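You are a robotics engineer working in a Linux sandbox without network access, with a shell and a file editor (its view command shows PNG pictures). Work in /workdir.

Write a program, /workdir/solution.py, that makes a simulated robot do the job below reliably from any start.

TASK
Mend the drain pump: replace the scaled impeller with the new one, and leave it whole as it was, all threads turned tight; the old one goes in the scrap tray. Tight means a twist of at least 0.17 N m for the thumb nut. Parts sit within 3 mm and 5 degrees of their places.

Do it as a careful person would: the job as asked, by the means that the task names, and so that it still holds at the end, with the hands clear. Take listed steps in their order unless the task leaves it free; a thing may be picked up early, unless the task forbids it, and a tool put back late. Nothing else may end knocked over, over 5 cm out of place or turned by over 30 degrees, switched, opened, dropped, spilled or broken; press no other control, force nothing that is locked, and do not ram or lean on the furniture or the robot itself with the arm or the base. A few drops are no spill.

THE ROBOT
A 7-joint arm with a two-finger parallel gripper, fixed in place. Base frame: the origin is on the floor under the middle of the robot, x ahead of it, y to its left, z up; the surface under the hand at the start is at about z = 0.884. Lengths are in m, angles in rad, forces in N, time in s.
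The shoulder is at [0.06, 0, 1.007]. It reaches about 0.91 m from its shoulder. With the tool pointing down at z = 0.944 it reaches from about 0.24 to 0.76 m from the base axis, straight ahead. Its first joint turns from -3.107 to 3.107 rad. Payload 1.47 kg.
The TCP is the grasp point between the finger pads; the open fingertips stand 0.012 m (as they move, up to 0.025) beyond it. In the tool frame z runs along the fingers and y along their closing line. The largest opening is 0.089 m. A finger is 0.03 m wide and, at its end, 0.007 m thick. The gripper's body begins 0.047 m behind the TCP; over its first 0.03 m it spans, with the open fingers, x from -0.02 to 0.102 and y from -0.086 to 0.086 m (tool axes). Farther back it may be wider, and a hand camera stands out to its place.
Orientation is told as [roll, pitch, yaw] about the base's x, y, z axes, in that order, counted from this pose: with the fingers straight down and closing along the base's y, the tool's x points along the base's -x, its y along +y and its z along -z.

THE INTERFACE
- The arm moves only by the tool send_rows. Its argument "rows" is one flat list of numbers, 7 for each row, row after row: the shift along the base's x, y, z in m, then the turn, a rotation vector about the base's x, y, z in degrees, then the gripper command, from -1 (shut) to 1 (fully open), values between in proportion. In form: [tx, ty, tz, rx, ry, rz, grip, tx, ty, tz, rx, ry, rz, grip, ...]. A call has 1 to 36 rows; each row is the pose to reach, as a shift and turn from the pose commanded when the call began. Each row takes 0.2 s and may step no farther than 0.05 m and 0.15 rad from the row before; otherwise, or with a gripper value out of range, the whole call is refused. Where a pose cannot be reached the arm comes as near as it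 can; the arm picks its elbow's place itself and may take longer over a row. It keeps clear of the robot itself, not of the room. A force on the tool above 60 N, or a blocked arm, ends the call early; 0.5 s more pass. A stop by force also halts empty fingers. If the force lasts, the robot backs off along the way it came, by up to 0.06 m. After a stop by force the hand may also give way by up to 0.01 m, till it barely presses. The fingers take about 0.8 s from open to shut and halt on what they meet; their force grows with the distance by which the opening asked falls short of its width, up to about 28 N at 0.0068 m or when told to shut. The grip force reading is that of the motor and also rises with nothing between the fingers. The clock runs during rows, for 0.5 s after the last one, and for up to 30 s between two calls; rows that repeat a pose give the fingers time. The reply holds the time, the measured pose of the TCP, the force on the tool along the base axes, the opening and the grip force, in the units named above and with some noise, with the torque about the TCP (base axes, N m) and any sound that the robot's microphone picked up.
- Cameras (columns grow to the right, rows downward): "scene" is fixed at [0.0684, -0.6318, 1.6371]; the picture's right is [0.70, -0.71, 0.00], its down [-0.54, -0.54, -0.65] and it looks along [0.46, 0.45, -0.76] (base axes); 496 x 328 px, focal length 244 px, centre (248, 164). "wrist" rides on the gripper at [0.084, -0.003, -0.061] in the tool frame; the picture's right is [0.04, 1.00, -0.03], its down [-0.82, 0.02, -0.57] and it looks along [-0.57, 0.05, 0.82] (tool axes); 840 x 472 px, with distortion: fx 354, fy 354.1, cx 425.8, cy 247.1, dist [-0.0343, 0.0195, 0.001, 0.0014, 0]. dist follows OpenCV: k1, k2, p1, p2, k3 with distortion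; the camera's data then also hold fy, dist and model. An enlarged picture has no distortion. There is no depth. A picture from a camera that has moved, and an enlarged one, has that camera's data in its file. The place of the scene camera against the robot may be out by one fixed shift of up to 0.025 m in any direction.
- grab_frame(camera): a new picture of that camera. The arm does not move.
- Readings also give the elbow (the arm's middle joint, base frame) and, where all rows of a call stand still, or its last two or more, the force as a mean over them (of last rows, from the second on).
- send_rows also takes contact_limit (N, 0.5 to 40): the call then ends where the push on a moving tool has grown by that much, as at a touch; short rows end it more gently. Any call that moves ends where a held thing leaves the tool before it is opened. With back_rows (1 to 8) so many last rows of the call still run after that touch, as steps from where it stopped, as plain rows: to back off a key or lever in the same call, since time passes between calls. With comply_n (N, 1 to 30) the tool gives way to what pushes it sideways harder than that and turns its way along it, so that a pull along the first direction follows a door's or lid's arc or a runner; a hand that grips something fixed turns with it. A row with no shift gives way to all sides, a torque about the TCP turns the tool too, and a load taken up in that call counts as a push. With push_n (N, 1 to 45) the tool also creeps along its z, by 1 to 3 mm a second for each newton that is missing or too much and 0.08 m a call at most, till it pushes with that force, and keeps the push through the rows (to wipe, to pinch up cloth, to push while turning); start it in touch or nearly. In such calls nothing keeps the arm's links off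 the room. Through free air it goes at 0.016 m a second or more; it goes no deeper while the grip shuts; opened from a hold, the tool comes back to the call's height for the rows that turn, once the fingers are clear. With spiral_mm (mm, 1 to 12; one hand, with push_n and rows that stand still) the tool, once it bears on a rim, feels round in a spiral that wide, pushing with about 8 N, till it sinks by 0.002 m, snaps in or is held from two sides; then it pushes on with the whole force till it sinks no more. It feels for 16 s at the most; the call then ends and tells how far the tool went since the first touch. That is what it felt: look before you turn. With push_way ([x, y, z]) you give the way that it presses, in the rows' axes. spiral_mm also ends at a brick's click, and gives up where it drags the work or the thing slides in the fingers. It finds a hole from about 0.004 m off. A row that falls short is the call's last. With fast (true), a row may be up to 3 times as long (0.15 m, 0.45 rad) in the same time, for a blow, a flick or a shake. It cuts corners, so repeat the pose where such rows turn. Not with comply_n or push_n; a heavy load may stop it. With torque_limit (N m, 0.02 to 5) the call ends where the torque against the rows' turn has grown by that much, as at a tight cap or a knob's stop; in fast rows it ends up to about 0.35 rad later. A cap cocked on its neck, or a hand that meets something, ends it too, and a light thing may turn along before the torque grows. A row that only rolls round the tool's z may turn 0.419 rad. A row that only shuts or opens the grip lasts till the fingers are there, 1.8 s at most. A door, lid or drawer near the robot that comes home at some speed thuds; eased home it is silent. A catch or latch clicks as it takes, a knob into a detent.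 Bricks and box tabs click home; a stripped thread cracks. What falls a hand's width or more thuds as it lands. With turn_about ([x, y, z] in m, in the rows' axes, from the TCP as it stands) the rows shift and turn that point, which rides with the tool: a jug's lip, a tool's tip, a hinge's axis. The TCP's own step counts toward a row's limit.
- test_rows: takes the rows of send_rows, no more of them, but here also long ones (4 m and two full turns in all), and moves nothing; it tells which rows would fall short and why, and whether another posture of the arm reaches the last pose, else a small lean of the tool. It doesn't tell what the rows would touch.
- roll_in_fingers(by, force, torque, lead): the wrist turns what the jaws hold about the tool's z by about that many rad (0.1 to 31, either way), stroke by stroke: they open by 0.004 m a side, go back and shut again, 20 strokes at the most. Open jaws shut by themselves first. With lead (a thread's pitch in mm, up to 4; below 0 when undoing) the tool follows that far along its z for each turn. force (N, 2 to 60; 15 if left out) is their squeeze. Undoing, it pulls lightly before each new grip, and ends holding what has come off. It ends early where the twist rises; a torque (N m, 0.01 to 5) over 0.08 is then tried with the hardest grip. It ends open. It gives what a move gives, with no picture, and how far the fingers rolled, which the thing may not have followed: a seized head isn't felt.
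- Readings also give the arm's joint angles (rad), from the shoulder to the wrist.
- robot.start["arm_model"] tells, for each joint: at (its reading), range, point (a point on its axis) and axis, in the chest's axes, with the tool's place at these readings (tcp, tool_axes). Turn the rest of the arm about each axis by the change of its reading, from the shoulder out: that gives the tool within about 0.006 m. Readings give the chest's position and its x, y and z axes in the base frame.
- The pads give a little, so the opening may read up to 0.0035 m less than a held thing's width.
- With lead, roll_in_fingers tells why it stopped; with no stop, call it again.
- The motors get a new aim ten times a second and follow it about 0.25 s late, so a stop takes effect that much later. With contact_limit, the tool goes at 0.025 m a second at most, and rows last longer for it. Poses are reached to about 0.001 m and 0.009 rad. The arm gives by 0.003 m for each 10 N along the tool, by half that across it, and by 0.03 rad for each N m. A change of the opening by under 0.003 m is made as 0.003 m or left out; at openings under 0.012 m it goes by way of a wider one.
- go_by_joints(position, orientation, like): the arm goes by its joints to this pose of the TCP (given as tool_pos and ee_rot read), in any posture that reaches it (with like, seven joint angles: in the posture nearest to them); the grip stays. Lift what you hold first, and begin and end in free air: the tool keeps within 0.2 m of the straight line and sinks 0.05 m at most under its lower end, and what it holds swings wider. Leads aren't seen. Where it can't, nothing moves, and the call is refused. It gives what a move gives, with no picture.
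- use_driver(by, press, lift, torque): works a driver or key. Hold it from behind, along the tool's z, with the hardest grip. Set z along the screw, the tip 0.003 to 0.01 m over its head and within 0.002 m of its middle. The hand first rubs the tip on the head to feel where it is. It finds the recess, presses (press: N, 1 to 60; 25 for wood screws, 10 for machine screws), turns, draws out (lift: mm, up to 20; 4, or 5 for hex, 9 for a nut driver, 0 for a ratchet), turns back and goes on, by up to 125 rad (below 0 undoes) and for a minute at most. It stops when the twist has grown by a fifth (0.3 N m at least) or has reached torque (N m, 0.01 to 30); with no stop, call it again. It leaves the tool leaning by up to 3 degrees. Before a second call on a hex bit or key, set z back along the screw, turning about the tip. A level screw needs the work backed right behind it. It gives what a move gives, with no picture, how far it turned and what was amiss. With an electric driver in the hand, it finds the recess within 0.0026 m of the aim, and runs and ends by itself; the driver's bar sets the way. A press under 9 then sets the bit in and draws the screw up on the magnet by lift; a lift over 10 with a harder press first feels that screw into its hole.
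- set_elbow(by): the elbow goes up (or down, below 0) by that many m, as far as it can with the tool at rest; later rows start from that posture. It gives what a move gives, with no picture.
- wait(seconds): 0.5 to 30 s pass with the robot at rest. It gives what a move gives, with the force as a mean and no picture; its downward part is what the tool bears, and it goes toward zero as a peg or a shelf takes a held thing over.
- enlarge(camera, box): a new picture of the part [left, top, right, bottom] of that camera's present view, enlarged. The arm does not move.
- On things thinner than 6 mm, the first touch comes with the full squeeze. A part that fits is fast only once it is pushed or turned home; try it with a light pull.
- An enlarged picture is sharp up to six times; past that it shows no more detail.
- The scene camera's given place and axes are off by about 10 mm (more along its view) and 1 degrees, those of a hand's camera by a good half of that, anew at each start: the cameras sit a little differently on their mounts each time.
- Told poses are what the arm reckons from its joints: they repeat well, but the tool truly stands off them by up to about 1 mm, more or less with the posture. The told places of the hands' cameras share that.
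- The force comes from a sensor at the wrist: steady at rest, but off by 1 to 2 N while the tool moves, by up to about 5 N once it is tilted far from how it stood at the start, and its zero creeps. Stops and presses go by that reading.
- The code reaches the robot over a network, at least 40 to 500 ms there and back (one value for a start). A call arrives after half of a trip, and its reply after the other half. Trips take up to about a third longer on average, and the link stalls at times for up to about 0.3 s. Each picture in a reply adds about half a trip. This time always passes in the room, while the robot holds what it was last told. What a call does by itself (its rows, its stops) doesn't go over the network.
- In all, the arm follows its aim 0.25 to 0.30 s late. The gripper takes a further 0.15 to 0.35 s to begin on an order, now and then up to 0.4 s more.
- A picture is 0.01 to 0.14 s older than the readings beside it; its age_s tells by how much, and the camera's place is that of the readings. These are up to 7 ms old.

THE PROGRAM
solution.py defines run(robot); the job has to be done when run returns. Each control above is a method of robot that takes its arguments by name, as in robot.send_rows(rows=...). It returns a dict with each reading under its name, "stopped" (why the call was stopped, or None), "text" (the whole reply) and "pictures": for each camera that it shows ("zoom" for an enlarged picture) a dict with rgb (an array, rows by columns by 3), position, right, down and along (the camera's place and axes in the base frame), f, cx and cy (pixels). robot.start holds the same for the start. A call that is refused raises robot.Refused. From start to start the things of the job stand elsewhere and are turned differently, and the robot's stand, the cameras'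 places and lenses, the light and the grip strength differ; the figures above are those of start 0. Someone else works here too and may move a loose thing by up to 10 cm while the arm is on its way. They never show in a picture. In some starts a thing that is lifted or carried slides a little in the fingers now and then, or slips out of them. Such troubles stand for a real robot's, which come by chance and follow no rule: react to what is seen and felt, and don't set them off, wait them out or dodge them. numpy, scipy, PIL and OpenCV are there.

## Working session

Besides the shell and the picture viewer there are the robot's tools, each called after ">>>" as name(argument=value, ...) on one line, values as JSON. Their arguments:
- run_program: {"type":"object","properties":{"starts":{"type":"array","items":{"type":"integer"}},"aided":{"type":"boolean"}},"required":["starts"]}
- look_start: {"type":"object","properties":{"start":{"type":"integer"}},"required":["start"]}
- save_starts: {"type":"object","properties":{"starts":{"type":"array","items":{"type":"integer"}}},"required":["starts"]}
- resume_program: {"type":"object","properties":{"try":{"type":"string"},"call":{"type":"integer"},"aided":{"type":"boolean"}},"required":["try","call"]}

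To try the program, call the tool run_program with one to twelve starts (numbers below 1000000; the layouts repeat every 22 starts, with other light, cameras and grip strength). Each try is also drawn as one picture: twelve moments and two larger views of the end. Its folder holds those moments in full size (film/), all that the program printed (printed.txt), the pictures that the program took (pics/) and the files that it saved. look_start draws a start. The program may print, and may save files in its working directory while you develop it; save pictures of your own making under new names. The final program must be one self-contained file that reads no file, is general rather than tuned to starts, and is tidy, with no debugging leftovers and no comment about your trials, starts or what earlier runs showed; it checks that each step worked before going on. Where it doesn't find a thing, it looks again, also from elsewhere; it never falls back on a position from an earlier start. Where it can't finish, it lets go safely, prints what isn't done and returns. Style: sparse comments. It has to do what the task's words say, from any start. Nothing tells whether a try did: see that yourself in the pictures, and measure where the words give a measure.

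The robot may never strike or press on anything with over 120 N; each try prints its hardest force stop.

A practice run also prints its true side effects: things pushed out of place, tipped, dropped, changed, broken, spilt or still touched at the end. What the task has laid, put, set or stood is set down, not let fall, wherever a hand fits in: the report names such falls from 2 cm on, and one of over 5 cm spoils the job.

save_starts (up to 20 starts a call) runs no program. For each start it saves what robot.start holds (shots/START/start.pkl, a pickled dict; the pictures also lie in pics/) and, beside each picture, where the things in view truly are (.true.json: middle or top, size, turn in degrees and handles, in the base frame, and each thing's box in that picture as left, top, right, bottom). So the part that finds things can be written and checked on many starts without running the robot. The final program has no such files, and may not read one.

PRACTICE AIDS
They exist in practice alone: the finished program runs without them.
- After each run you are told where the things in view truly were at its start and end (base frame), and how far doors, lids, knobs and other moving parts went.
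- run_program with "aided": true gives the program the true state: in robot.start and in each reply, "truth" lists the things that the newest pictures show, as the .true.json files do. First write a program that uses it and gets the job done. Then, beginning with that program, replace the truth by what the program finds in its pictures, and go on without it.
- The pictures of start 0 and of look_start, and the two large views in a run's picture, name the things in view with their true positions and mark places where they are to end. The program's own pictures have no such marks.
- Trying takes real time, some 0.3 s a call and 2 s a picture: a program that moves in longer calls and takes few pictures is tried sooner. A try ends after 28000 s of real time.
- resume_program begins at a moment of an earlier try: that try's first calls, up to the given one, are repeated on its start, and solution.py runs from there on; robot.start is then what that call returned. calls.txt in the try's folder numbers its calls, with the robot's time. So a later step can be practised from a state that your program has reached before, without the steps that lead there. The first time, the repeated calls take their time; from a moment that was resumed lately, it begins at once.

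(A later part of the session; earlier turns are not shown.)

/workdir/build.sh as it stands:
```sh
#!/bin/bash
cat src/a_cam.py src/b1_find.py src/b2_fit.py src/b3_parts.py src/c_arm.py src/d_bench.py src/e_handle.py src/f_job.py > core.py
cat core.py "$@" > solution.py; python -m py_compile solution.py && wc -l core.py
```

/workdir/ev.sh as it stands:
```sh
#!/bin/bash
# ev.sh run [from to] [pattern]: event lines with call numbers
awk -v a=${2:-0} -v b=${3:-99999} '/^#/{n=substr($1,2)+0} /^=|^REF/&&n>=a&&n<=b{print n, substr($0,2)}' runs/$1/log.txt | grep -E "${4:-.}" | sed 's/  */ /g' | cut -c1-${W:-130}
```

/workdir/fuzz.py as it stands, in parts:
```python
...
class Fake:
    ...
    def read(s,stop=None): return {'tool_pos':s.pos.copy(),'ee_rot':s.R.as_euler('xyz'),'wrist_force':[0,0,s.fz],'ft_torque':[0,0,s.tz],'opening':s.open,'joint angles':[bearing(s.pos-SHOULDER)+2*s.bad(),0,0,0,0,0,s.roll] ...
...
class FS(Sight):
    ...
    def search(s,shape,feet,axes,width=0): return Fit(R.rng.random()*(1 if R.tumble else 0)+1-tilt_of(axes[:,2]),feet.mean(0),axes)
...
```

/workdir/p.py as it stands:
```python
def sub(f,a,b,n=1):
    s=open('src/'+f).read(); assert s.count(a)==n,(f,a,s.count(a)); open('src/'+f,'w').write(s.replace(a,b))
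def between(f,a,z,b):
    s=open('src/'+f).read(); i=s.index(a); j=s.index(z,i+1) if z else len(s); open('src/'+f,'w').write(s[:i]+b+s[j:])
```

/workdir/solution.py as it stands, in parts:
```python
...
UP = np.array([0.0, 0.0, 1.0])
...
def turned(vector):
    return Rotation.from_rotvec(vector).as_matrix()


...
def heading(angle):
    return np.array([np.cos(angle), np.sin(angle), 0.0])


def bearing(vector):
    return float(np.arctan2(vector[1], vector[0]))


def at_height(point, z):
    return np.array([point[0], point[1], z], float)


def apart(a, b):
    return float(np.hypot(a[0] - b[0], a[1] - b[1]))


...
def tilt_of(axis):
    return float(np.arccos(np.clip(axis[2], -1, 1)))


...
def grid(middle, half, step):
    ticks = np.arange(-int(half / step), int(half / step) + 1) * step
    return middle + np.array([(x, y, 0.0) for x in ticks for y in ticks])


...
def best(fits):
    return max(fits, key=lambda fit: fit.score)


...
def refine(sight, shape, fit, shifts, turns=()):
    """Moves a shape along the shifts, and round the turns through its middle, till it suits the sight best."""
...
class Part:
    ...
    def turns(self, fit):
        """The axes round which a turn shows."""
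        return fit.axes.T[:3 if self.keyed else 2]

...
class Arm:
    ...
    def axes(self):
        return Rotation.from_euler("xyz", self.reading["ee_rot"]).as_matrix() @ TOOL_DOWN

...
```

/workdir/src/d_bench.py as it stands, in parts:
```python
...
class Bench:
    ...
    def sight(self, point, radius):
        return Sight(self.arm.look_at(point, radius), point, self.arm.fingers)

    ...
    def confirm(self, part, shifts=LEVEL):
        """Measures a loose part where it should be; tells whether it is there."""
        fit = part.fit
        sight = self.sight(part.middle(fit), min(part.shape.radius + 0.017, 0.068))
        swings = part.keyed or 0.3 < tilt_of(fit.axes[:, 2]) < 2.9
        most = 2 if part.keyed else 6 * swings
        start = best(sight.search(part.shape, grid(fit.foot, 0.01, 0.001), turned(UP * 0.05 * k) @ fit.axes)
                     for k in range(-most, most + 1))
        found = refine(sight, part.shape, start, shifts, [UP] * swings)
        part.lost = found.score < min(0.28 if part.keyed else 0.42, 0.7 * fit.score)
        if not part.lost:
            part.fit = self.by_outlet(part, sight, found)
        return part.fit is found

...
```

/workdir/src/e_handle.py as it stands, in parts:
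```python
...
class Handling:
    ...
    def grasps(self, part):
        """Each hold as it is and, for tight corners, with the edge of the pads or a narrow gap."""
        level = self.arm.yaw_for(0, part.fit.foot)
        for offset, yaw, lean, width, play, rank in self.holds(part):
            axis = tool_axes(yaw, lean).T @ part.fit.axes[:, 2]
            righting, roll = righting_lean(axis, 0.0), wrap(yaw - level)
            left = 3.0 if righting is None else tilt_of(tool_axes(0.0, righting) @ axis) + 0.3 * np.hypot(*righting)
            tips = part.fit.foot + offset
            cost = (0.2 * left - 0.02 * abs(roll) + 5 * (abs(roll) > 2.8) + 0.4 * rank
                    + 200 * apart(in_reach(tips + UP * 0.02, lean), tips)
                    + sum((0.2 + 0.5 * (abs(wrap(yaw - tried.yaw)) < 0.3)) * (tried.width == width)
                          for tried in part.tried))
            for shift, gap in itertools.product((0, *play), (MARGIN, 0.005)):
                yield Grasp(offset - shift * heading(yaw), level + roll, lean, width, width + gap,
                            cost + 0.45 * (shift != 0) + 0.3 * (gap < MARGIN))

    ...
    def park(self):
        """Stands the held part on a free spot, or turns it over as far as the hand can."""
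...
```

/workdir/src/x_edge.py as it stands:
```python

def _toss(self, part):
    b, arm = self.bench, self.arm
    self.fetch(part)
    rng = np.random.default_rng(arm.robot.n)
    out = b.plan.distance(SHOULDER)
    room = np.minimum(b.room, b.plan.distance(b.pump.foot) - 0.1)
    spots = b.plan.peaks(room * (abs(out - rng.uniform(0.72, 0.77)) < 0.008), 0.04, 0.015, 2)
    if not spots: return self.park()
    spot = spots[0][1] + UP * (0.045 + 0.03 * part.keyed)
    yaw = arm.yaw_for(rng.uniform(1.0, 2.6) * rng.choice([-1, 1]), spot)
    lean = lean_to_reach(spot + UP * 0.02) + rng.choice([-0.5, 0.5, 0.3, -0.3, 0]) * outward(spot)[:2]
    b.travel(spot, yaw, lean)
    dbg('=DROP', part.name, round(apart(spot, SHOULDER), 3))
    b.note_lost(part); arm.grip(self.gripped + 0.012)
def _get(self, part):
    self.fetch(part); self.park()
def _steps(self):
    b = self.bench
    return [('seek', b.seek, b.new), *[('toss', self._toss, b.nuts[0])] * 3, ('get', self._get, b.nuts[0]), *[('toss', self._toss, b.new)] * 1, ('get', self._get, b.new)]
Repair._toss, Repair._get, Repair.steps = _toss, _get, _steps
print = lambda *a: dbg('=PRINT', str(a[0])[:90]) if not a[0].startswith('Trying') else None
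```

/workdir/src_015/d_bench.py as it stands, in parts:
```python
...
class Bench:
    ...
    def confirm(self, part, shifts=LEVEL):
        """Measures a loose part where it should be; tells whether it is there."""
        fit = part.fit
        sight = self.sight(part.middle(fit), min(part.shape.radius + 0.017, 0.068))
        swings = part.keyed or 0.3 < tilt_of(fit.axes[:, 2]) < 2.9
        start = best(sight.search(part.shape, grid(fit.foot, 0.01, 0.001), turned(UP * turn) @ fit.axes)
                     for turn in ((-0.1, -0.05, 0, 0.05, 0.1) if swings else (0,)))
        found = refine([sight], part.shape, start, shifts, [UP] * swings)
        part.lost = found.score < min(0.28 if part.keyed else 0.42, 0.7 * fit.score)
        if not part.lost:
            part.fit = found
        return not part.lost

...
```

View /workdir/view/a.png

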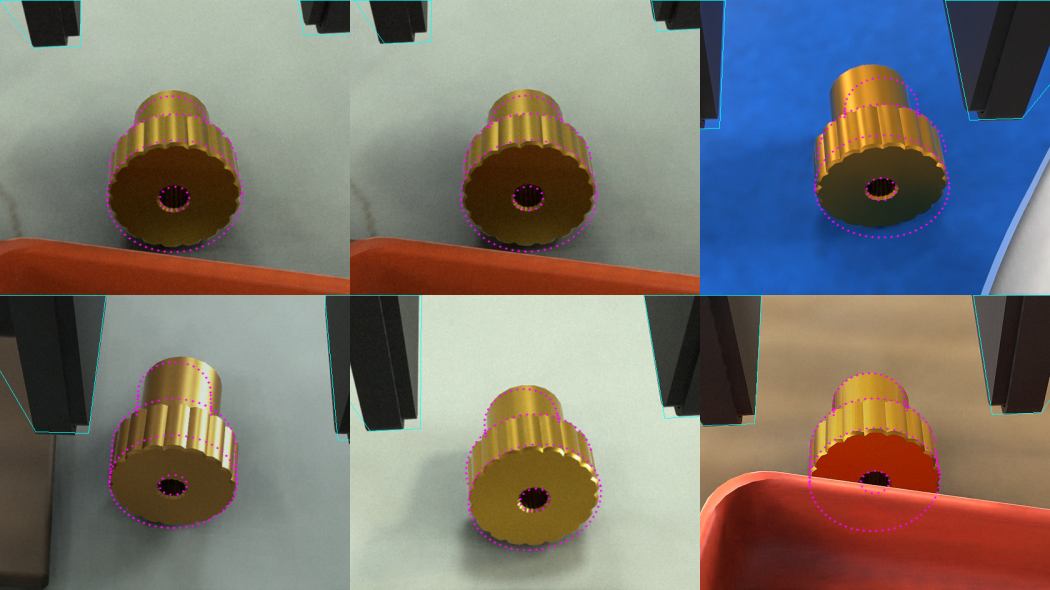

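```bash
cd /workdir && python - <<'EOF'
from p import sub
sub('d_bench.py','''        most = 2 if part.keyed else 6 * swings
        start = best(sight.search(part.shape, grid(fit.foot, 0.01, 0.001), turned(UP * 0.05 * k) @ fit.axes)
                     for k in range(-most, most + 1))
        found = refine(sight, part.shape, start, shifts, [UP] * swings)
''','''        start = best(sight.search(part.shape, grid(fit.foot, 0.01, 0.001), turned(UP * turn) @ fit.axes)
                     for turn in ((-0.1, -0.05, 0, 0.05, 0.1) if part.keyed or lying else (0,)))
        found = refine(sight, part.shape, start, shifts, [UP] if part.keyed else part.turns(start) if lying else ())
''')
sub('d_bench.py','''        swings = part.keyed or 0.3 < tilt_of(fit.axes[:, 2]) < 2.9
''','''        lying = 0.3 < tilt_of(fit.axes[:, 2]) < 2.9
''')
sub('e_handle.py','+ 0.4 * rank','+ 0.5 * rank')
s=open('src/x_edge.py').read()
s=s.replace("    if not spots: return self.park()\n","""    if part in b.nuts and rng.random() < 0.6:
        way = heading(bearing(b.pump.foot - b.tray.mean(0)) + rng.uniform(0, 1.7))
        at = b.tray.mean(0) + way * 0.074 if rng.random() < 0.6 else b.pump.foot + heading(rng.uniform(0, 7)) * 0.085
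        spots = [(1, at_height(at, b.board + (0.075 if apart(at, b.pump.foot) < 0.13 else 0.02)))]
    if not spots: return self.park()
""")
open('src/x_edge.py','w').write(s)
EOF
./build.sh; awk 'length>120' solution.py; timeout 500 python fuzz.py 6 2>&1 | tail -6 | cut -c1-150; ./build.sh src/dbg.py src/x_edge.py
```

```text
1849 core.py

(0, 'The pump is mended.') 2
(0.01, 'The pump is mended.') 2
(0.03, 'The pump is mended.') 1
(0.06, 'Giving up: the thumb nut is caught on something') 1
[('go get_to travel pick', 10), ('go get_to travel insert', 8), ('go pick take fetch', 7), ('go draw_off pick take', 6), ('go flower close_on pick', 5
1849 core.py
```

>>> run_program(starts=[308,310,304,335,337,340], aided=true)

```text
start 308: the program ran to its end; ended at 5322 s after 1288 calls; force stops 0; side effects: none; picture: runs/041_start308/film.png
truly, at the start (base frame, m): new impeller middle [0.531, -0.337, 0.902], turned 22.0 degrees; pump housing middle [0.411, -0.401, 0.967], turned -128.0 degrees; clamp plate middle [0.432, -0.417, 0.981], turned -128.0 degrees; thumb nut middle [0.455, -0.435, 0.99], turned 60.0 degrees; thumb nut middle [0.431, -0.376, 0.989], turned -128.0 degrees; thumb nut middle [0.391, -0.427, 0.989], turned -128.0 degrees; pump scrap top [0.355, -0.587, 0.897], turned 45.0 degrees
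truly, at the end (base frame, m): new impeller middle [0.532, -0.337, 0.902], turned 22.0 degrees; pump housing middle [0.412, -0.402, 0.967], turned -128.0 degrees; clamp plate middle [0.432, -0.418, 0.981], turned -128.0 degrees; thumb nut middle [0.275, -0.753, 0.894], turned -178.0 degrees; thumb nut middle [0.431, -0.376, 0.989], turned -128.0 degrees; thumb nut middle [0.392, -0.427, 0.989], turned -128.0 degrees; pump scrap top [0.355, -0.587, 0.897], turned 45.0 degrees; pump motor middle [0.426, -0.413, 0.939], turned -128.0 degrees; pump parts board middle [0.445, -0.419, 0.888], turned -135.0 degrees
truly, parts that move: lantern switch turns from 0 (shut) to 60 (open) degrees: -0 at the start, -0 to -0 on the way, -0 at the end; lantern battery lid turns from 0 (shut) to 85 (open) degrees: -0 at the start, -0 to -0 on the way, -0 at the end; battery tester test button slides from 0 (shut) to 3 (open) mm: -0 at the start, -0 to -0 on the way, -0 at the end

start 310: the program ran to its end; ended at 744 s after 369 calls; force stops 0; side effects: none; picture: runs/041_start310/film.png
truly, at the start (base frame, m): new impeller middle [0.436, -0.494, 0.901], turned 153.0 degrees; pump housing middle [0.274, -0.492, 0.966], turned -154.0 degrees; clamp plate middle [0.286, -0.515, 0.979], turned -154.0 degrees; thumb nut middle [0.299, -0.542, 0.988], turned -38.0 degrees; thumb nut middle [0.303, -0.478, 0.988], turned -154.0 degrees; thumb nut middle [0.245, -0.506, 0.988], turned -154.0 degrees; pump scrap top [0.153, -0.685, 0.895], turned 120.0 degrees; pump motor middle [0.282, -0.509, 0.938], turned -154.0 degrees; pump parts board middle [0.275, -0.53, 0.887], turned -149.0 degrees
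truly, at the end (base frame, m): new impeller middle [0.137, -0.545, 0.901], turned -104.0 degrees; pump housing middle [0.274, -0.493, 0.966], turned -154.0 degrees; clamp plate middle [0.286, -0.516, 0.979], turned -154.0 degrees; thumb nut middle [0.372, -0.389, 0.904], turned -11.0 degrees; thumb nut middle [0.303, -0.478, 0.988], turned -154.0 degrees; thumb nut middle [0.245, -0.507, 0.988], turned -154.0 degrees; pump scrap top [0.142, -0.692, 0.895], turned 128.0 degrees; pump motor middle [0.282, -0.509, 0.938], turned -154.0 degrees; pump parts board middle [0.275, -0.53, 0.887], turned -149.0 degrees
truly, parts that move: lantern battery lid turns from 0 (shut) to 85 (open) degrees: -0 at the start, -0 to -0 on the way, -0 at the end; lantern switch turns from 0 (shut) to 60 (open) degrees: -0 at the start, -0 to -0 on the way, -0 at the end; battery tester test button slides from 0 (shut) to 3 (open) mm: -0 at the start, -0 to -0 on the way, -0 at the end; contact spring slides from 0 (shut) to 3 (open) mm: -0 at the start, -0 to -0 on the way, -0 at the end

start 304: the program ran to its end; ended at 826 s after 346 calls; force stops 0; side effects: none; picture: runs/041_start304/film.png
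truly, at the start (base frame, m): new impeller middle [0.587, -0.306, 0.893], turned 126.0 degrees; pump housing middle [0.473, -0.369, 0.959], turned -127.0 degrees; clamp plate middle [0.494, -0.385, 0.972], turned -127.0 degrees; thumb nut middle [0.518, -0.402, 0.981], turned -127.0 degrees; thumb nut middle [0.492, -0.343, 0.982], turned 171.0 degrees; thumb nut middle [0.454, -0.394, 0.982], turned -126.0 degrees; pump scrap top [0.416, -0.595, 0.888], turned 48.0 degrees
truly, at the end (base frame, m): new impeller middle [0.362, -0.464, 0.893], turned -142.0 degrees; pump housing middle [0.473, -0.369, 0.959], turned -127.0 degrees; clamp plate middle [0.494, -0.385, 0.972], turned -127.0 degrees; thumb nut middle [0.542, -0.241, 0.897], turned -80.0 degrees; thumb nut middle [0.493, -0.343, 0.982], turned 171.0 degrees; thumb nut middle [0.454, -0.395, 0.982], turned -126.0 degrees; pump scrap top [0.416, -0.595, 0.888], turned 48.0 degrees; pump motor middle [0.488, -0.38, 0.931], turned -127.0 degrees; pump parts board middle [0.491, -0.396, 0.879], turned -127.0 degrees
truly, parts that move: lantern battery lid turns from 0 (shut) to 85 (open) degrees: -0 at the start, -0 to -0 on the way, -0 at the end; battery tester test button slides from 0 (shut) to 3 (open) mm: -0 at the start, -0 to -0 on the way, -0 at the end; lantern switch turns from 0 (shut) to 60 (open) degrees: -0 at the start, -0 to -0 on the way, -0 at the end; charger switch turns from 0 (shut) to 60 (open) degrees: -0 at the start, -0 to -0 on the way, -0 at the end; contact spring slides from 0 (shut) to 3 (open) mm: -0 at the start, -0 to -0 on the way, -0 at the end

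start 335: the program ran to its end; ended at 986 s after 378 calls; force stops 0; side effects: none; picture: runs/041_start335/film.png
truly, at the start (base frame, m): new impeller middle [0.493, -0.498, 0.907], turned 94.0 degrees; pump housing middle [0.348, -0.519, 0.971], turned -144.0 degrees; clamp plate middle [0.363, -0.54, 0.984], turned -144.0 degrees; thumb nut middle [0.38, -0.563, 0.993], turned -144.0 degrees; thumb nut middle [0.374, -0.5, 0.993], turned -144.0 degrees; thumb nut middle [0.323, -0.537, 0.994], turned 76.0 degrees; pump scrap top [0.235, -0.688, 0.901], turned 37.0 degrees; rechargeable battery middle [0.649, -0.329, 0.9], turned -158.0 degrees; rechargeable battery middle [0.678, -0.317, 0.9], turned -158.0 degrees; pump motor middle [0.359, -0.534, 0.944], turned -144.0 degrees
truly, at the end (base frame, m): new impeller middle [0.21, -0.546, 0.907], turned -143.0 degrees; pump housing middle [0.351, -0.519, 0.971], turned -146.0 degrees; clamp plate middle [0.365, -0.54, 0.985], turned -146.0 degrees; thumb nut middle [0.45, -0.413, 0.91], turned 78.0 degrees; thumb nut middle [0.377, -0.501, 0.993], turned -145.0 degrees; thumb nut middle [0.324, -0.536, 0.994], turned 74.0 degrees; pump scrap top [0.235, -0.688, 0.901], turned 37.0 degrees; pump motor middle [0.361, -0.534, 0.944], turned -146.0 degrees; pump parts board middle [0.37, -0.533, 0.893], turned -149.0 degrees
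truly, parts that move: lantern battery lid turns from 0 (shut) to 85 (open) degrees: -0 at the start, -0 to -0 on the way, -0 at the end; lantern switch turns from 0 (shut) to 60 (open) degrees: -0 at the start, -0 to -0 on the way, -0 at the end; charger switch turns from 0 (shut) to 60 (open) degrees: -0 at the start, -0 to -0 on the way, -0 at the end

start 337: the program ran to its end; ended at 684 s after 327 calls; force stops 0; side effects: none; picture: runs/041_start337/film.png
truly, at the start (base frame, m): new impeller middle [0.635, -0.128, 0.89], turned 12.0 degrees; pump housing middle [0.567, -0.229, 0.955], turned -117.0 degrees; clamp plate middle [0.59, -0.24, 0.968], turned -117.0 degrees; thumb nut middle [0.616, -0.253, 0.976], turned -117.0 degrees; thumb nut middle [0.581, -0.2, 0.977], turned -33.0 degrees; thumb nut middle [0.552, -0.257, 0.976], turned -117.0 degrees; pump scrap top [0.616, -0.431, 0.885], turned -105.0 degrees
truly, at the end (base frame, m): new impeller middle [0.374, -0.278, 0.881], turned 166.0 degrees; pump housing middle [0.567, -0.229, 0.955], turned -117.0 degrees; clamp plate middle [0.59, -0.24, 0.968], turned -117.0 degrees; thumb nut middle [0.485, -0.352, 0.894], turned -21.0 degrees; thumb nut middle [0.581, -0.2, 0.977], turned -33.0 degrees; thumb nut middle [0.553, -0.257, 0.976], turned -117.0 degrees; pump scrap top [0.616, -0.431, 0.885], turned -105.0 degrees; pump motor middle [0.583, -0.237, 0.927], turned -117.0 degrees; pump parts board middle [0.595, -0.218, 0.876], turned -103.0 degrees
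truly, parts that move: lantern switch turns from 0 (shut) to 60 (open) degrees: -0 at the start, -0 to -0 on the way, -0 at the end; lantern battery lid turns from 0 (shut) to 85 (open) degrees: -0 at the start, -0 to -0 on the way, -0 at the end

start 340: the program ran to its end; ended at 827 s after 372 calls; force stops 0; side effects: none; picture: runs/041_start340/film.png
truly, at the start (base frame, m): new impeller middle [0.719, 0.155, 0.901], turned -43.0 degrees; pump housing middle [0.597, 0.051, 0.967], turned -81.0 degrees; clamp plate middle [0.622, 0.055, 0.98], turned -81.0 degrees; thumb nut middle [0.652, 0.06, 0.989], turned -103.0 degrees; thumb nut middle [0.591, 0.083, 0.99], turned 29.0 degrees; thumb nut middle [0.601, 0.019, 0.99], turned 24.0 degrees; pump scrap top [0.706, -0.108, 0.895], turned -81.0 degrees; pump motor middle [0.615, 0.054, 0.939], turned -81.0 degrees
truly, at the end (base frame, m): new impeller middle [0.454, -0.141, 0.892], turned -34.0 degrees; pump housing middle [0.597, 0.051, 0.967], turned -81.0 degrees; clamp plate middle [0.623, 0.055, 0.98], turned -81.0 degrees; thumb nut middle [0.58, 0.203, 0.905], turned -166.0 degrees; thumb nut middle [0.592, 0.083, 0.99], turned 29.0 degrees; thumb nut middle [0.602, 0.019, 0.99], turned 24.0 degrees; pump scrap top [0.706, -0.108, 0.895], turned -81.0 degrees; pump motor middle [0.616, 0.054, 0.939], turned -81.0 degrees; pump parts board middle [0.634, 0.07, 0.887], turned -84.0 degrees
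truly, parts that move: lantern switch turns from 0 (shut) to 60 (open) degrees: -0 at the start, -0 to -0 on the way, -0 at the end; lantern battery lid turns from 0 (shut) to 85 (open) degrees: -0 at the start, -0 to -0 on the way, -0 at the end
```

```bash
cd /workdir; cat > ed.sh <<'EOF'
for d in runs/$1_*; do echo == ${d: -3}; W=130 ./ev.sh ${d#runs/} 0 9999 "PRINT|TROUBLE|CRASH|DROP|CROSS|GRASP.* w 1[45]" | sed -E 's/CROSS (.).* ([0-9.]+) \[([-0-9]+)\.. ([-0-9]+)\.. [0-9.]+\] y[-0-9.]+ (t[0-9]+).*/x\1 \5/; s/GRASP.*/stem/; s/TROUBLE the hand was stopped.*left the.*/slip/; s/TROUBLE the /!/; s/ the thumb nut| thumb nut//' | tr '\n' ';'; echo; done
EOF
bash ed.sh 041
```

```text
== 304
26 xn t0;84 DROP 0.777;93 xt t179;117 xt t76;146 DROP 0.625;156 xt t179;179 xt t75;208 DROP 0.646;223 xt t0;226 !thumb nut is not where it was;235 xt t0;266 DROP new impeller 0.746;285 xn t0;291 !fingers do not get round the new impeller;309 xn t0;343 PRINT The pump is mended.;
== 308
25 xn t0;68 DROP 0.773;82 xt t0;84 xt t5;94 xt t89;104 xt t88;106 xt t102;115 xt t106;117 xt t6;127 xt t50;129 xt t47;139 xt t117;141 xt t59;148 xt t93;150 xt t15;150 !thumb nut is not to be seen;163 xt t91;165 xt t0;175 xt t73;185 xt t78;187 xt t106;196 xt t66;198 xt t13;208 xt t83;210 xt t11;220 xt t29;222 xt t115;229 xt t132;231 xt t82;231 !thumb nut is not to be seen;244 xt t50;246 xt t11;256 xt t89;266 xt t103;268 xt t8;277 xt t16;279 xt t108;289 xt t9;291 xt t0;301 xt t114;303 xt t27;310 xt t16;312 xt t0;312 !thumb nut is not to be seen;326 xt t0;328 xt t14;338 xt t73;348 xt t107;350 xt t101;359 xt t66;361 xt t7;371 xt t0;373 xt t75;383 xt t73;385 xt t9;392 xt t32;394 xt t76;394 !thumb nut is not to be seen;407 xt t6;409 xt t48;419 xt t73;429 xt t77;434 !fingers do not get round;449 xt t7;451 xt t38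;462 xt t80;473 xt t105;475 xt t87;486 xt t10;488 xt t96;499 xt t0;501 xt t0;512 xt t113;514 xt t22;522 xt t59;524 xt t85;524 !thumb nut is not to be seen;539 xt t0;541 xt t0;552 xt t80;563 xt t101;565 xt t104;576 xt t9;578 xt t77;589 xt t0;591 xt t7;602 xt t115;604 xt t25;612 xt t92;614 xt t82;614 !thumb nut is not to be seen;628 xt t85;630 xt t51;641 xt t73;652 xt t8;654 xt t102;665 xt t98;667 xt t13;678 xt t0;680 xt t0;691 xt t115;693 xt t95;701 xt t69;703 xt t77;703 !thumb nut is not to be seen;718 xt t51;720 xt t117;731 xt t73;742 xt t101;744 xt t145;755 xt t80;757 xt t94;768 xt t0;770 xt t0;781 xt t0;783 xt t115;790 xt t20;792 xt t75;792 !thumb nut is not to be seen;806 xt t11;808 xt t74;819 xt t89;830 xt t101;832 xt t77;843 xt t10;845 xt t63;856 xt t9;858 xt t0;869 xt t115;871 xt t7;879 xt t46;881 xt t87;881 !thumb nut is not to be seen;896 xt t53;898 xt t49;909 xt t74;911 xt t48;922 xt t103;924 xt t9;935 xt t164;937 xt t66;948 xt t0;950 xt t10;961 xt t0;963 xt t115;971 xt t84;973 xt t118;973 !thumb nut is not to be seen;988 xt t90;990 xt t0;1001 xt t73;1012 xt t69;1014 xt t21;1025 xt t13;1027 xt t64;1038 xt t0;1040 xt t0;1051 xt t121;1053 xt t23;1061 xt t50;1063 xt t8;1063 !thumb nut is not to be seen;1078 xt t50;1080 xt t11;1091 xt t73;1102 xt t6;1104 xt t101;1115 xt t95;1117 xt t39;1128 xt t0;1130 xt t0;1141 xt t112;1143 xt t6;1151 xt t55;1153 xt t74;1153 !thumb nut is not to be seen;1167 xt t6;1169 xt t12;1180 xt t74;1191 xt t77;1196 !fingers do not get round;1211 xt t45;1213 xt t86;1224 xt t73;1235 xt t76;1237 xt t26;1248 xt t12;1250 xt t83;1261 xt t95;1263 xt t5;1274 xt t69;1276 xt t72;1284 xt t74;1286 xt t108;1286 !thumb nut is not to be seen;1286 PRINT Giving up: is not to be seen. Not done: toss; toss; get; toss; get.;
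== 310
25 xn t0;88 DROP 0.624;97 xt t179;119 xt t76;147 slip;155 xt t0;166 DROP 0.62;176 xt t75;205 DROP 0.635;214 xt t179;237 xt t76;263 !thumb nut has left the fingers;271 xt t75;323 DROP new impeller 0.76;332 xn t0;366 PRINT The pump is mended.;
== 335
28 xn t0;94 DROP 0.641;108 xt t75;153 xt t76;182 DROP 0.744;197 xt t87;205 xt t84;210 xt t79;239 DROP 0.687;255 xt t142;266 xt t75;332 DROP new impeller 0.776;342 xn t0;376 PRINT The pump is mended.;
== 337
25 xn t0;85 DROP 0.637;100 xt t0;106 !fingers do not get round;115 xt t0;121 !fingers do not get round;129 xt t0;157 DROP 0.739;172 xt t75;201 DROP 0.761;210 xt t179;233 xt t76;282 DROP new impeller 0.771;291 xn t0;325 PRINT The pump is mended.;
== 340
26 xn t0;76 DROP 0.497;92 xt t75;137 slip;146 xt t0;157 DROP 0.729;171 xt t0;199 !hand was stopped on its way (stopped in row 19: the force on the tool changed by as much as was asked; the command;222 DROP 0.512;231 xt t178;255 xt t76;304 DROP new impeller 0.764;313 xn t0;324 slip;333 xn t0;345 slip;353 xn t0;370 PRINT The pump is mended.;
```

```bash
cd /workdir && cat build.sh && wc -l src/*.py && cat src/f_job.py
```

```text
#!/bin/bash
cat src/a_cam.py src/b1_find.py src/b2_fit.py src/b3_parts.py src/c_arm.py src/d_bench.py src/e_handle.py src/f_job.py > core.py
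cat core.py "$@" > solution.py; python -m py_compile solution.py && wc -l core.py
   151 src/a_cam.py
   155 src/b1_find.py
   160 src/b2_fit.py
   101 src/b3_parts.py
   220 src/c_arm.py
   364 src/d_bench.py
    76 src/dbg.py
   259 src/e_handle.py
   439 src/f_job.py
   104 src/old_b2.py
   153 src/old_c_arm.py
    23 src/x_bind.py
   155 src/x_cycle.py
    33 src/x_drop.py
    26 src/x_edge.py
     7 src/x_elbow.py
     6 src/x_far.py
    11 src/x_hold.py
     4 src/x_init.py
    20 src/x_nut.py
     9 src/x_pop.py
    19 src/x_pry.py
    17 src/x_res.py
    13 src/x_stuck.py
    64 src/x_tight.py
  2589 total


NUT_GAP = 0.0315  # opening that clears a nut
STROKE = 2 * ROLL_LIMIT
PITCH = 0.0007 / (2 * np.pi)  # rise of a nut for each radian
TIGHT, TIGHT_ENOUGH = 0.28, 0.21  # N m


class Repair(Handling):
    """The steps of the job. Each can be begun anew after a mishap."""

    free_turn = 0.0  # of a nut from the tip of its stud to short of the plate, as learnt in undoing them

    def steps(self):
        bench = self.bench
        return [
            ("find the new impeller", bench.seek, bench.new),
            *((f"take off the {part.name}", self.remove, part)
              for part in (*bench.nuts, bench.plate, bench.housing, bench.cap)),
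            ("put the scaled impeller in the scrap tray", self.scrap, bench.old),
            ("clear the motor of loose parts", self.clear_motor, (*bench.nuts, bench.cap)),
            *((f"fit the {part.name}", self.refit, part)
              for part in (bench.new, bench.cap, bench.housing, bench.plate)),
            *(("screw on the thumb nut", self.screw_on, nut) for nut in bench.nuts),
            ("turn the thumb nuts tight", self.tighten, bench.nuts),
            ("put the pump back in its place", self.put_back, bench.home)]

    def attempt(self, step, thing):
        for tries_left in reversed(range(15)):
            try:
                self.let_go()
                if isinstance(thing, Part) and thing not in self.bench.parts:
                    return None
                self.bench.survey()
                return step(thing)
            except (Trouble, self.arm.robot.Refused) as trouble:
                if not tries_left:
                    raise
                print(f"Trying again: {trouble}")

    def over_shaft(self, width):
        """Looks at the pump from over its middle, with the fingers clear of the studs."""
        bench = self.bench
        bench.travel(at_height(bench.pump.foot, bench.height(122)), self.shaft_yaw(), width=width)
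        bench.check_pump()

    def shaft_yaw(self):
        return self.arm.yaw_like(bearing(self.bench.pump.axes[:, 0]), 2 * np.pi / 3, 1.05, self.bench.pump.foot)

    def slide_pump(self, goal):
        """Slides the pump over the board by its outlet."""
        bench, arm = self.bench, self.arm
        self.over_shaft(0.04)
        pump, handle = bench.pump, np.array([-54, 0, 52]) * bench.mm
        tips, turn = pump.foot + pump.axes @ handle, bearing(pump.axes.T @ goal.axes[:, 0])
        yaw = arm.yaw_like(bearing(-pump.axes[:, 0]), 2 * np.pi, 0, tips)
        bench.travel(at_height(tips, bench.height(85)), yaw)
        if arm.lower(tips, 4, 0.005) or arm.grip(0, 2) < 0.012:
            raise Trouble("the fingers have missed the outlet")
        way = [dict(to=pump.foot + share * (goal.foot - pump.foot) + turned(UP * share * turn) @ pump.axes @ handle
                    + UP * 0.0012, yaw=yaw + share * turn, step=0.004, turn=0.05) for share in np.linspace(0, 1, 7)]
        arm.go(*way, contact_limit=18)
        arm.go(dict(to=arm.tip, hold=2))
        arm.grip(0.04)
        shift = at_height(arm.tip - way[-1]["to"], 0)
        bench.pump = goal._replace(foot=goal.foot + shift)
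        self.over_shaft(0.04)

    def draw_near(self):
        """Slides the pump toward the robot if the upright hand does not reach over all its nuts."""
        bench = self.bench
        far = max((bench.seat(nut) for nut in bench.nuts), key=lambda seat: apart(seat, SHOULDER))
        beyond = apart(far, SHOULDER) - reach(bench.height(124))
        if beyond < 0:
            return
        goal = bench.pump._replace(foot=bench.pump.foot - outward(far) * (beyond + 0.008))
        for part in bench.parts:
            if not part.seated and part is not bench.old and apart(part.fit.foot, goal.foot) < 0.115:
                bench.room = np.minimum(bench.room, bench.plan.distance(goal.foot) - 0.11)
                self.take(part)
                self.park()
        self.slide_pump(goal)

    def put_back(self, home):
        def within(distance, angle):
            pump = self.bench.pump
            return apart(pump.foot, home.foot) < distance and abs(bearing(pump.axes.T @ home.axes[:, 0])) < angle

        for _ in range(3):
            if not within(0.002, 0.035):
                self.slide_pump(home)
        if not within(0.02, 0.2):
            raise Trouble("the pump does not slide back")

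    def pry_cap(self):
        """Levers up a cap that holds more than the motor weighs, with a finger resting on a stud."""
        bench, arm = self.bench, self.arm
        arm.grip(bench.cap.grip[1] + MARGIN)
        self.over_shaft(arm.width)
        yaw, pivot = self.shaft_yaw() + 0.35, at_height(bench.pump.foot, bench.height(79))

        def leaning(angle, up=0.0):
            lean = pitched(yaw, angle)
            return dict(to=pivot + UP * up + 0.007 * tool_axes(yaw, lean)[:, 2], yaw=yaw, lean=lean, hold=2)

        arm.go(leaning(0.55, 0.035), leaning(0.55, 0.02))
        arm.go(dict(leaning(0.55), step=0.003), contact_limit=3)
        arm.grip(0, 2)
        for angle in np.arange(0.57, 1.0, 0.02):
            arm.go(leaning(angle))
            if "pop" in arm.reading["text"] or np.linalg.norm(arm.force) > 25:
                break
        arm.grip(bench.cap.grip[1] + MARGIN)
        arm.go(dict(to=arm.aim + UP * 0.03, step=0.01))

    def take_off(self, part):
        """Lifts a part off the middle of the pump."""
        bench, arm = self.bench, self.arm
        for _ in range(3):
            self.over_shaft(part.grip[1] + MARGIN)
            tips = bench.seat(part) + UP * part.grip[0]
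            arm.go(dict(to=bench.seat(part) + 2 * part.shape.middle + UP * 0.008, yaw=self.shaft_yaw(), hold=2))
            arm.tare()
            self.close_on(part, tips, part.grip[1])
            tips = arm.tip
            if self.draw_off(part, 0.008, 20):
                rise = arm.tip[2] - tips[2]
                if part is bench.plate and bench.has_risen(bench.housing.shape, bench.seat(bench.housing), rise):
                    arm.lower(tips)
                    bench.note_clinging()
                    raise Trouble("the clamp plate clings to the housing")
                if -arm.push < 1 or not bench.has_risen(bench.motor, bench.pump.foot, rise):
                    return self.lift_clear(part, rise)
                arm.lower(tips)
            if part is not bench.cap:
                break
            self.pry_cap()
        raise Trouble(f"the {part.name} does not come off")

    def lift_clear(self, part, risen):
        bench, arm = self.bench, self.arm
        bench.note_held(part, bench.pump._replace(foot=bench.seat(part) + UP * risen))
        arm.go(dict(to=arm.aim + UP * max(part.entry + 0.003 - risen, 0), step=0.004),
               dict(to=in_reach(arm.aim + UP * (part.entry + 0.015 - risen)), step=0.008, hold=2))
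        bench.place_pump(self.inspect(0.066 if part.keyed else 0.045))

    def over_nut(self, nut, yaw):
        self.bench.travel(at_height(self.bench.seat(nut), self.bench.height(122)), yaw, width=NUT_GAP)
        self.bench.check_pump()

    def grip_nut(self, nut, way):
        """Grips a nut by its whole head, with room for a short stroke that way."""
        bench, arm = self.bench, self.arm
        yaw = arm.yaw_like(bearing(bench.seat(nut) - bench.pump.foot), np.pi, 0, bench.seat(nut)) - way * 0.45
        self.over_nut(nut, yaw)
        tips = at_height(bench.seat(nut), bench.height(101.5))
        arm.go(dict(to=tips + UP * 0.014, hold=2))
        arm.tare()
        self.close_on(nut, tips, nut.grip[1])

    def wrench(self, way, enough, force=0):
        """Turns the nut in small steps, pressing the pump onto the board once it resists. Gives the twists felt."""
        arm = self.arm
        arm.press(force)
        twists, turn, strained = [], 0.0, 0.0
        while turn < 0.88 and strained < 0.36 and not enough(twists):
            if not force and max(twists, default=0) > 0.07:
                force = 14
                arm.press(force)
            step = 0.05 if max(twists[-3:], default=1) > 0.15 else 0.1 if force else 0.14
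            arm.go(dict(yaw=arm.yaw + way * step))
            twists.append(-way * arm.twist)
            turn, strained = turn + step, strained + step * (twists[-1] > 0.17)
        arm.press(0)
        arm.grip(NUT_GAP)
        return twists

    def spin(self, nut, turn):
        """One long stroke on a free-running nut, with the tips just over the inlet; gives how far it went."""
        arm, tips = self.arm, at_height(self.bench.seat(nut), self.bench.height(104) + 0.0016)
        yaw = arm.yaw_for(np.sign(turn) * ROLL_LIMIT, tips)
        arm.go(dict(width=NUT_GAP, hold=1), dict(to=tips), dict(yaw=yaw), fast=True)
        arm.tare()
        self.pinch(nut, nut.grip[1], 0)
        arm.go(dict(to=tips + UP * turn * 0.0001, yaw=yaw + turn), fast=True, torque_limit=0.13)
        return abs(arm.yaw - yaw)

    def comes_off(self, nut):
        """Tries the gripped nut with a light pull, and lifts it away if it is off the thread."""
        off = self.draw_off(nut, 0.003, nut.weight)
        if off:
            self.lift_clear(nut, 0.0033 + PITCH * self.free_turn)
        return off

    def unscrew(self, nut):
        def loose(twists):
            return len(twists) >= 4 and max(twists[-4:]) < 0.1

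        self.draw_near()
        undone = 0.0
        for _ in range(8):
            self.grip_nut(nut, 1)
            if self.comes_off(nut):
                return
            running = loose(self.wrench(1, loose))
            while running and undone < 18 * STROKE:
                made = self.spin(nut, STROKE)
                undone, running = undone + made, made > STROKE - 0.1
                if running and self.comes_off(nut):
                    return
                self.free_turn = max(self.free_turn, undone - 0.8)
            self.arm.grip(NUT_GAP)
        raise Trouble("the thumb nut does not come off")

    def take(self, part):
        if part.lost:
            self.bench.seek(part)
        if not part.seated:
            self.pick(part)
        elif part in self.bench.nuts:
            self.unscrew(part)
        else:
            self.take_off(part)

    def fetch(self, part):
        """Takes a loose part squarely, standing it up first if need be."""
        for _ in range(6):
            self.take(part)
            if self.square():
                return
            self.park()
        raise Trouble(f"the {part.name} cannot be taken squarely")

    def remove(self, part):
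        """Sets a part aside. One that has fallen into a tight corner is left there till the motor is bare."""
        if part.lost:
            self.bench.seek(part)
        if part.seated or part.keyed or not self.bench.old.seated or self.choose_grasp(part)[1] > 0.0005:
            self.take(part)
            self.park()
        if part.lost:
            self.bench.seek(part)

    def clear_motor(self, parts):
        for part in parts:
            if part.seated or apart(part.fit.foot, self.bench.pump.foot) < 0.07:
                self.remove(part)

    def scrap(self, part):
        bench, arm = self.bench, self.arm
        if bench.tray is None and not any(bench.place_tray(view) for view in bench.views()):
            raise Trouble("the scrap tray is not to be seen")
        self.take(part)
        middle = bench.tray.mean(0)
        yaw = max((arm.yaw_for(roll, middle) for roll in (-2.5, 2.5)),
                  key=lambda yaw: heading(yaw) @ (bench.pump.foot - middle))
        bench.travel(at_height(middle, bench.safe_height()), yaw)
        if not bench.place_tray(arm.look()):
            bench.tray = None
            raise Trouble("the scrap tray is not where it was")
        middle = at_height(bench.tray.mean(0), bench.board + 0.004)
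        place = middle - 0.008 * outward(middle)
        self.set_down(place, yaw, lean_to_reach(place + UP * 0.04))
        bench.travel(at_height(middle, bench.safe_height()), yaw)
        bench.place_tray(arm.look())
        if part.lost:
            bench.seek(part)
        if apart(part.middle(part.fit), bench.tray.mean(0)) > 0.045:
            raise Trouble("the scaled impeller lies beside the tray")

    def line_up(self, goal):
        """Brings the foot of the held part to this point, and turns a keyed one like the motor."""
        bench, arm, part = self.bench, self.arm, self.bench.held
        for gain in (1.0, 0.8, 0.6, 0.6):
            fit = bench.pose(part)
            turn = bearing(fit.axes.T @ bench.pump.axes[:, 0]) * part.keyed
            if gain < 1 and apart(goal, fit.foot) < 0.0004 and abs(turn) < 0.01:
                break
            arm.go(dict(to=arm.aim + gain * (goal - fit.foot), yaw=arm.yaw + gain * turn, step=0.006, hold=2))

    def insert(self, part, play):
        """Fetches a part and slips it over its pin, till it is within the play of its seat."""
        bench, arm = self.bench, self.arm
        self.fetch(part)
        seat = bench.seat(part)
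        yaw = arm.yaw_for(-ROLL_LIMIT, seat) if part in bench.nuts else self.shaft_yaw()
        if part.keyed:
            turn = bearing(bench.pose(part).axes.T @ bench.pump.axes[:, 0])
            yaw = arm.yaw_like(arm.yaw + turn, 2 * np.pi, 0, seat)
        bench.travel(seat + UP * (part.entry + 0.012 + bench.hold.foot[2]), yaw)
        for nudge in ((0, 0), (0, 0), (1, 0), (-1, 0), (0, 1), (0, -1)):
            sight = self.inspect(0.066 if part.keyed else 0.042)
            if not self.square():
                raise Trouble(f"the {part.name} has shifted in the fingers")
            if not bench.place_pump(sight):
                self.park()
                self.over_shaft(0.06)
                raise Trouble("the pump was not where it had been")
            seat = bench.seat(part)
            self.line_up(seat + UP * (part.entry + 0.002) + arm.axes[:, :2] @ nudge * 0.0011)
            arm.tare()
            home = arm.aim + UP * (seat - bench.pose(part).foot)[2]
            arm.lower(home - UP * 0.002, 4 if part.keyed else 2)
            if part.push and bench.pose(part).foot[2] - seat[2] < 0.006:
                arm.press(part.push)
                arm.go(dict(hold=3))
            self.require_hold()
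            if bench.pose(part).foot[2] - seat[2] < play:
                return
            arm.go(dict(to=in_reach(home + UP * (part.entry + 0.008)), step=0.004, hold=2))
        raise Trouble(f"the {part.name} does not go on")

    def snap_home(self, cap):
        """Presses on the cap with shut fingers, ever harder, till it is heard or felt to snap in."""
        arm, top = self.arm, self.bench.seat(cap) + 2 * cap.shape.middle
        arm.grip(0.003)
        arm.go(dict(to=top + UP * 0.01, hold=2))
        arm.tare()
        if not arm.lower(top - UP * 0.004):
            raise Trouble("the shaft cap is not on its shaft")
        heights = []
        for force in (10, 17, 24, 31, 38, 44, 49):
            arm.press(force)
            heights.append(arm.tip[2])
            snapped = "snap" in arm.heard or (heights[0] - heights[-1] > 0.0012 and heights[-1] < top[2] + 0.0004)
            if snapped:
                break
        arm.press(0)
        arm.go(dict(to=top + UP * 0.01), dict(to=top + UP * 0.025, width=0.04, hold=2))
        if not snapped:
            raise Trouble("the shaft cap does not snap in")

    def refit(self, part):
        bench, arm = self.bench, self.arm
        arm.heard = ""
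        self.insert(part, 0.0036 if part is bench.cap else 0.0024)
        self.release()
        if part is bench.cap:
            self.snap_home(part)
        part.seated, part.lost = True, False
        sight = bench.sight(part.middle(bench.pose(part)), 0.055)
        bench.place_pump(sight)
        start = sight.search(part.shape, grid(bench.seat(part), 0.006, 0.001), bench.pump.axes)
        fit = bench.by_outlet(part, sight, refine(sight, part.shape, start, LEVEL))
        if fit.score < 0.24 or apart(fit.foot, bench.seat(part)) > 0.0016 or not bench.on_seat(part, fit):
            part.fit, part.seated, part.lost = fit, False, True
            raise Trouble(f"the {part.name} does not sit right")

    def start_nut(self, nut):
        """Sets a nut on its stud and gives it the first stroke, round its own axis."""
        bench, arm = self.bench, self.arm
        self.insert(nut, max(0.0022 + PITCH * self.free_turn, 0.0062))
        axis = at_height(bench.pose(nut).foot, max(arm.aim[2], bench.height(104) + 0.0012))
        offset, yaw = at_height(arm.tip - axis, 0), arm.yaw
        arm.go(*(dict(to=axis + turned(UP * turn) @ offset, yaw=yaw + turn) for turn in np.linspace(0, -STROKE, 8)),
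               fast=True, torque_limit=0.13)
        self.require_hold()
        bench.note_lost(nut)
        nut.seated, nut.lost, nut.wound = True, False, yaw - arm.yaw
        arm.grip(NUT_GAP)

    def screw_on(self, nut):
        """Runs a nut down to just over the plate, which one nut alone would tilt."""
        self.draw_near()
        if nut.lost:
            self.bench.seek(nut)
        if not nut.seated:
            self.start_nut(nut)
        self.over_nut(nut, self.arm.yaw)
        stops = 0
        while nut.wound < self.free_turn - 0.5 and stops < (5 if nut.wound < self.free_turn - 3 else 1):
            wanted = min(STROKE, self.free_turn - nut.wound)
            made = self.spin(nut, -wanted)
            nut.wound += made
            if 2.5 * STROKE < nut.wound < 3.6 * STROKE and self.comes_off(nut):
                raise Trouble("the thumb nut has not taken the thread")
            if made < wanted - 0.1:
                self.arm.grip(NUT_GAP)
                self.over_nut(nut, self.arm.yaw)
                stops += 1
        self.arm.grip(NUT_GAP)
        if nut.wound < 0.6 * self.free_turn:
            self.remove(nut)
            raise Trouble("the thumb nut binds on its thread")
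        self.level_plate(nut)

    def level_plate(self, nut):
        """Backs off a nut that has been run down too far."""
        for _ in range(2):
            self.over_nut(nut, self.arm.yaw)
            if not self.bench.tilted_by(nut):
                break
            nut.wound -= self.spin(nut, STROKE)
            self.free_turn = min(self.free_turn, nut.wound)
            self.arm.grip(NUT_GAP)

    def tighten(self, nuts):
        """Goes round the nuts, a stroke on each, till all prove tight in one lap."""
        peaks = {nut: [0.0] for nut in nuts}

        def tight(twists):
            return sum(twist > TIGHT for twist in twists) >= 2 or max(twists, default=0) > TIGHT + 0.05

        def gets_tight(nut):
            self.grip_nut(nut, -1)
            twists = self.wrench(-1, tight, 17 * (max(peaks[nut]) > 0.07))
            peaks[nut].append(max(twists))
            return tight(twists) or min(peaks[nut][-3:]) > TIGHT_ENOUGH

        for nut in nuts:
            if not nut.seated:
                self.screw_on(nut)
        slack = nuts
        for _ in range(36):
            whole_lap = len(slack) == len(nuts)
            slack = [nut for nut in slack if not gets_tight(nut)]
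            if whole_lap and not slack and all(seen[-2] > TIGHT_ENOUGH for seen in peaks.values()):
                return self.over_shaft(0.06)
            slack = slack or nuts
        raise Trouble("the thumb nuts do not get tight")


def run(robot):
    repair, left = None, [("find the pump and replace its impeller",)]
    try:
        repair = Repair(Bench(Arm(robot)))
        left = repair.steps()
        while left:
            repair.attempt(*left[0][1:])
            left.pop(0)
        print("The pump is mended.")
    except Exception as trouble:
        print(f"Giving up: {trouble}. Not done: {'; '.join(step[0] for step in left)}.")
    for _ in range(3 if repair else 0):
        try:
            repair.let_go()
            return repair.bench.withdraw()
        except (Trouble, robot.Refused) as trouble:
            print(f"The hand is not clear yet: {trouble}")
```

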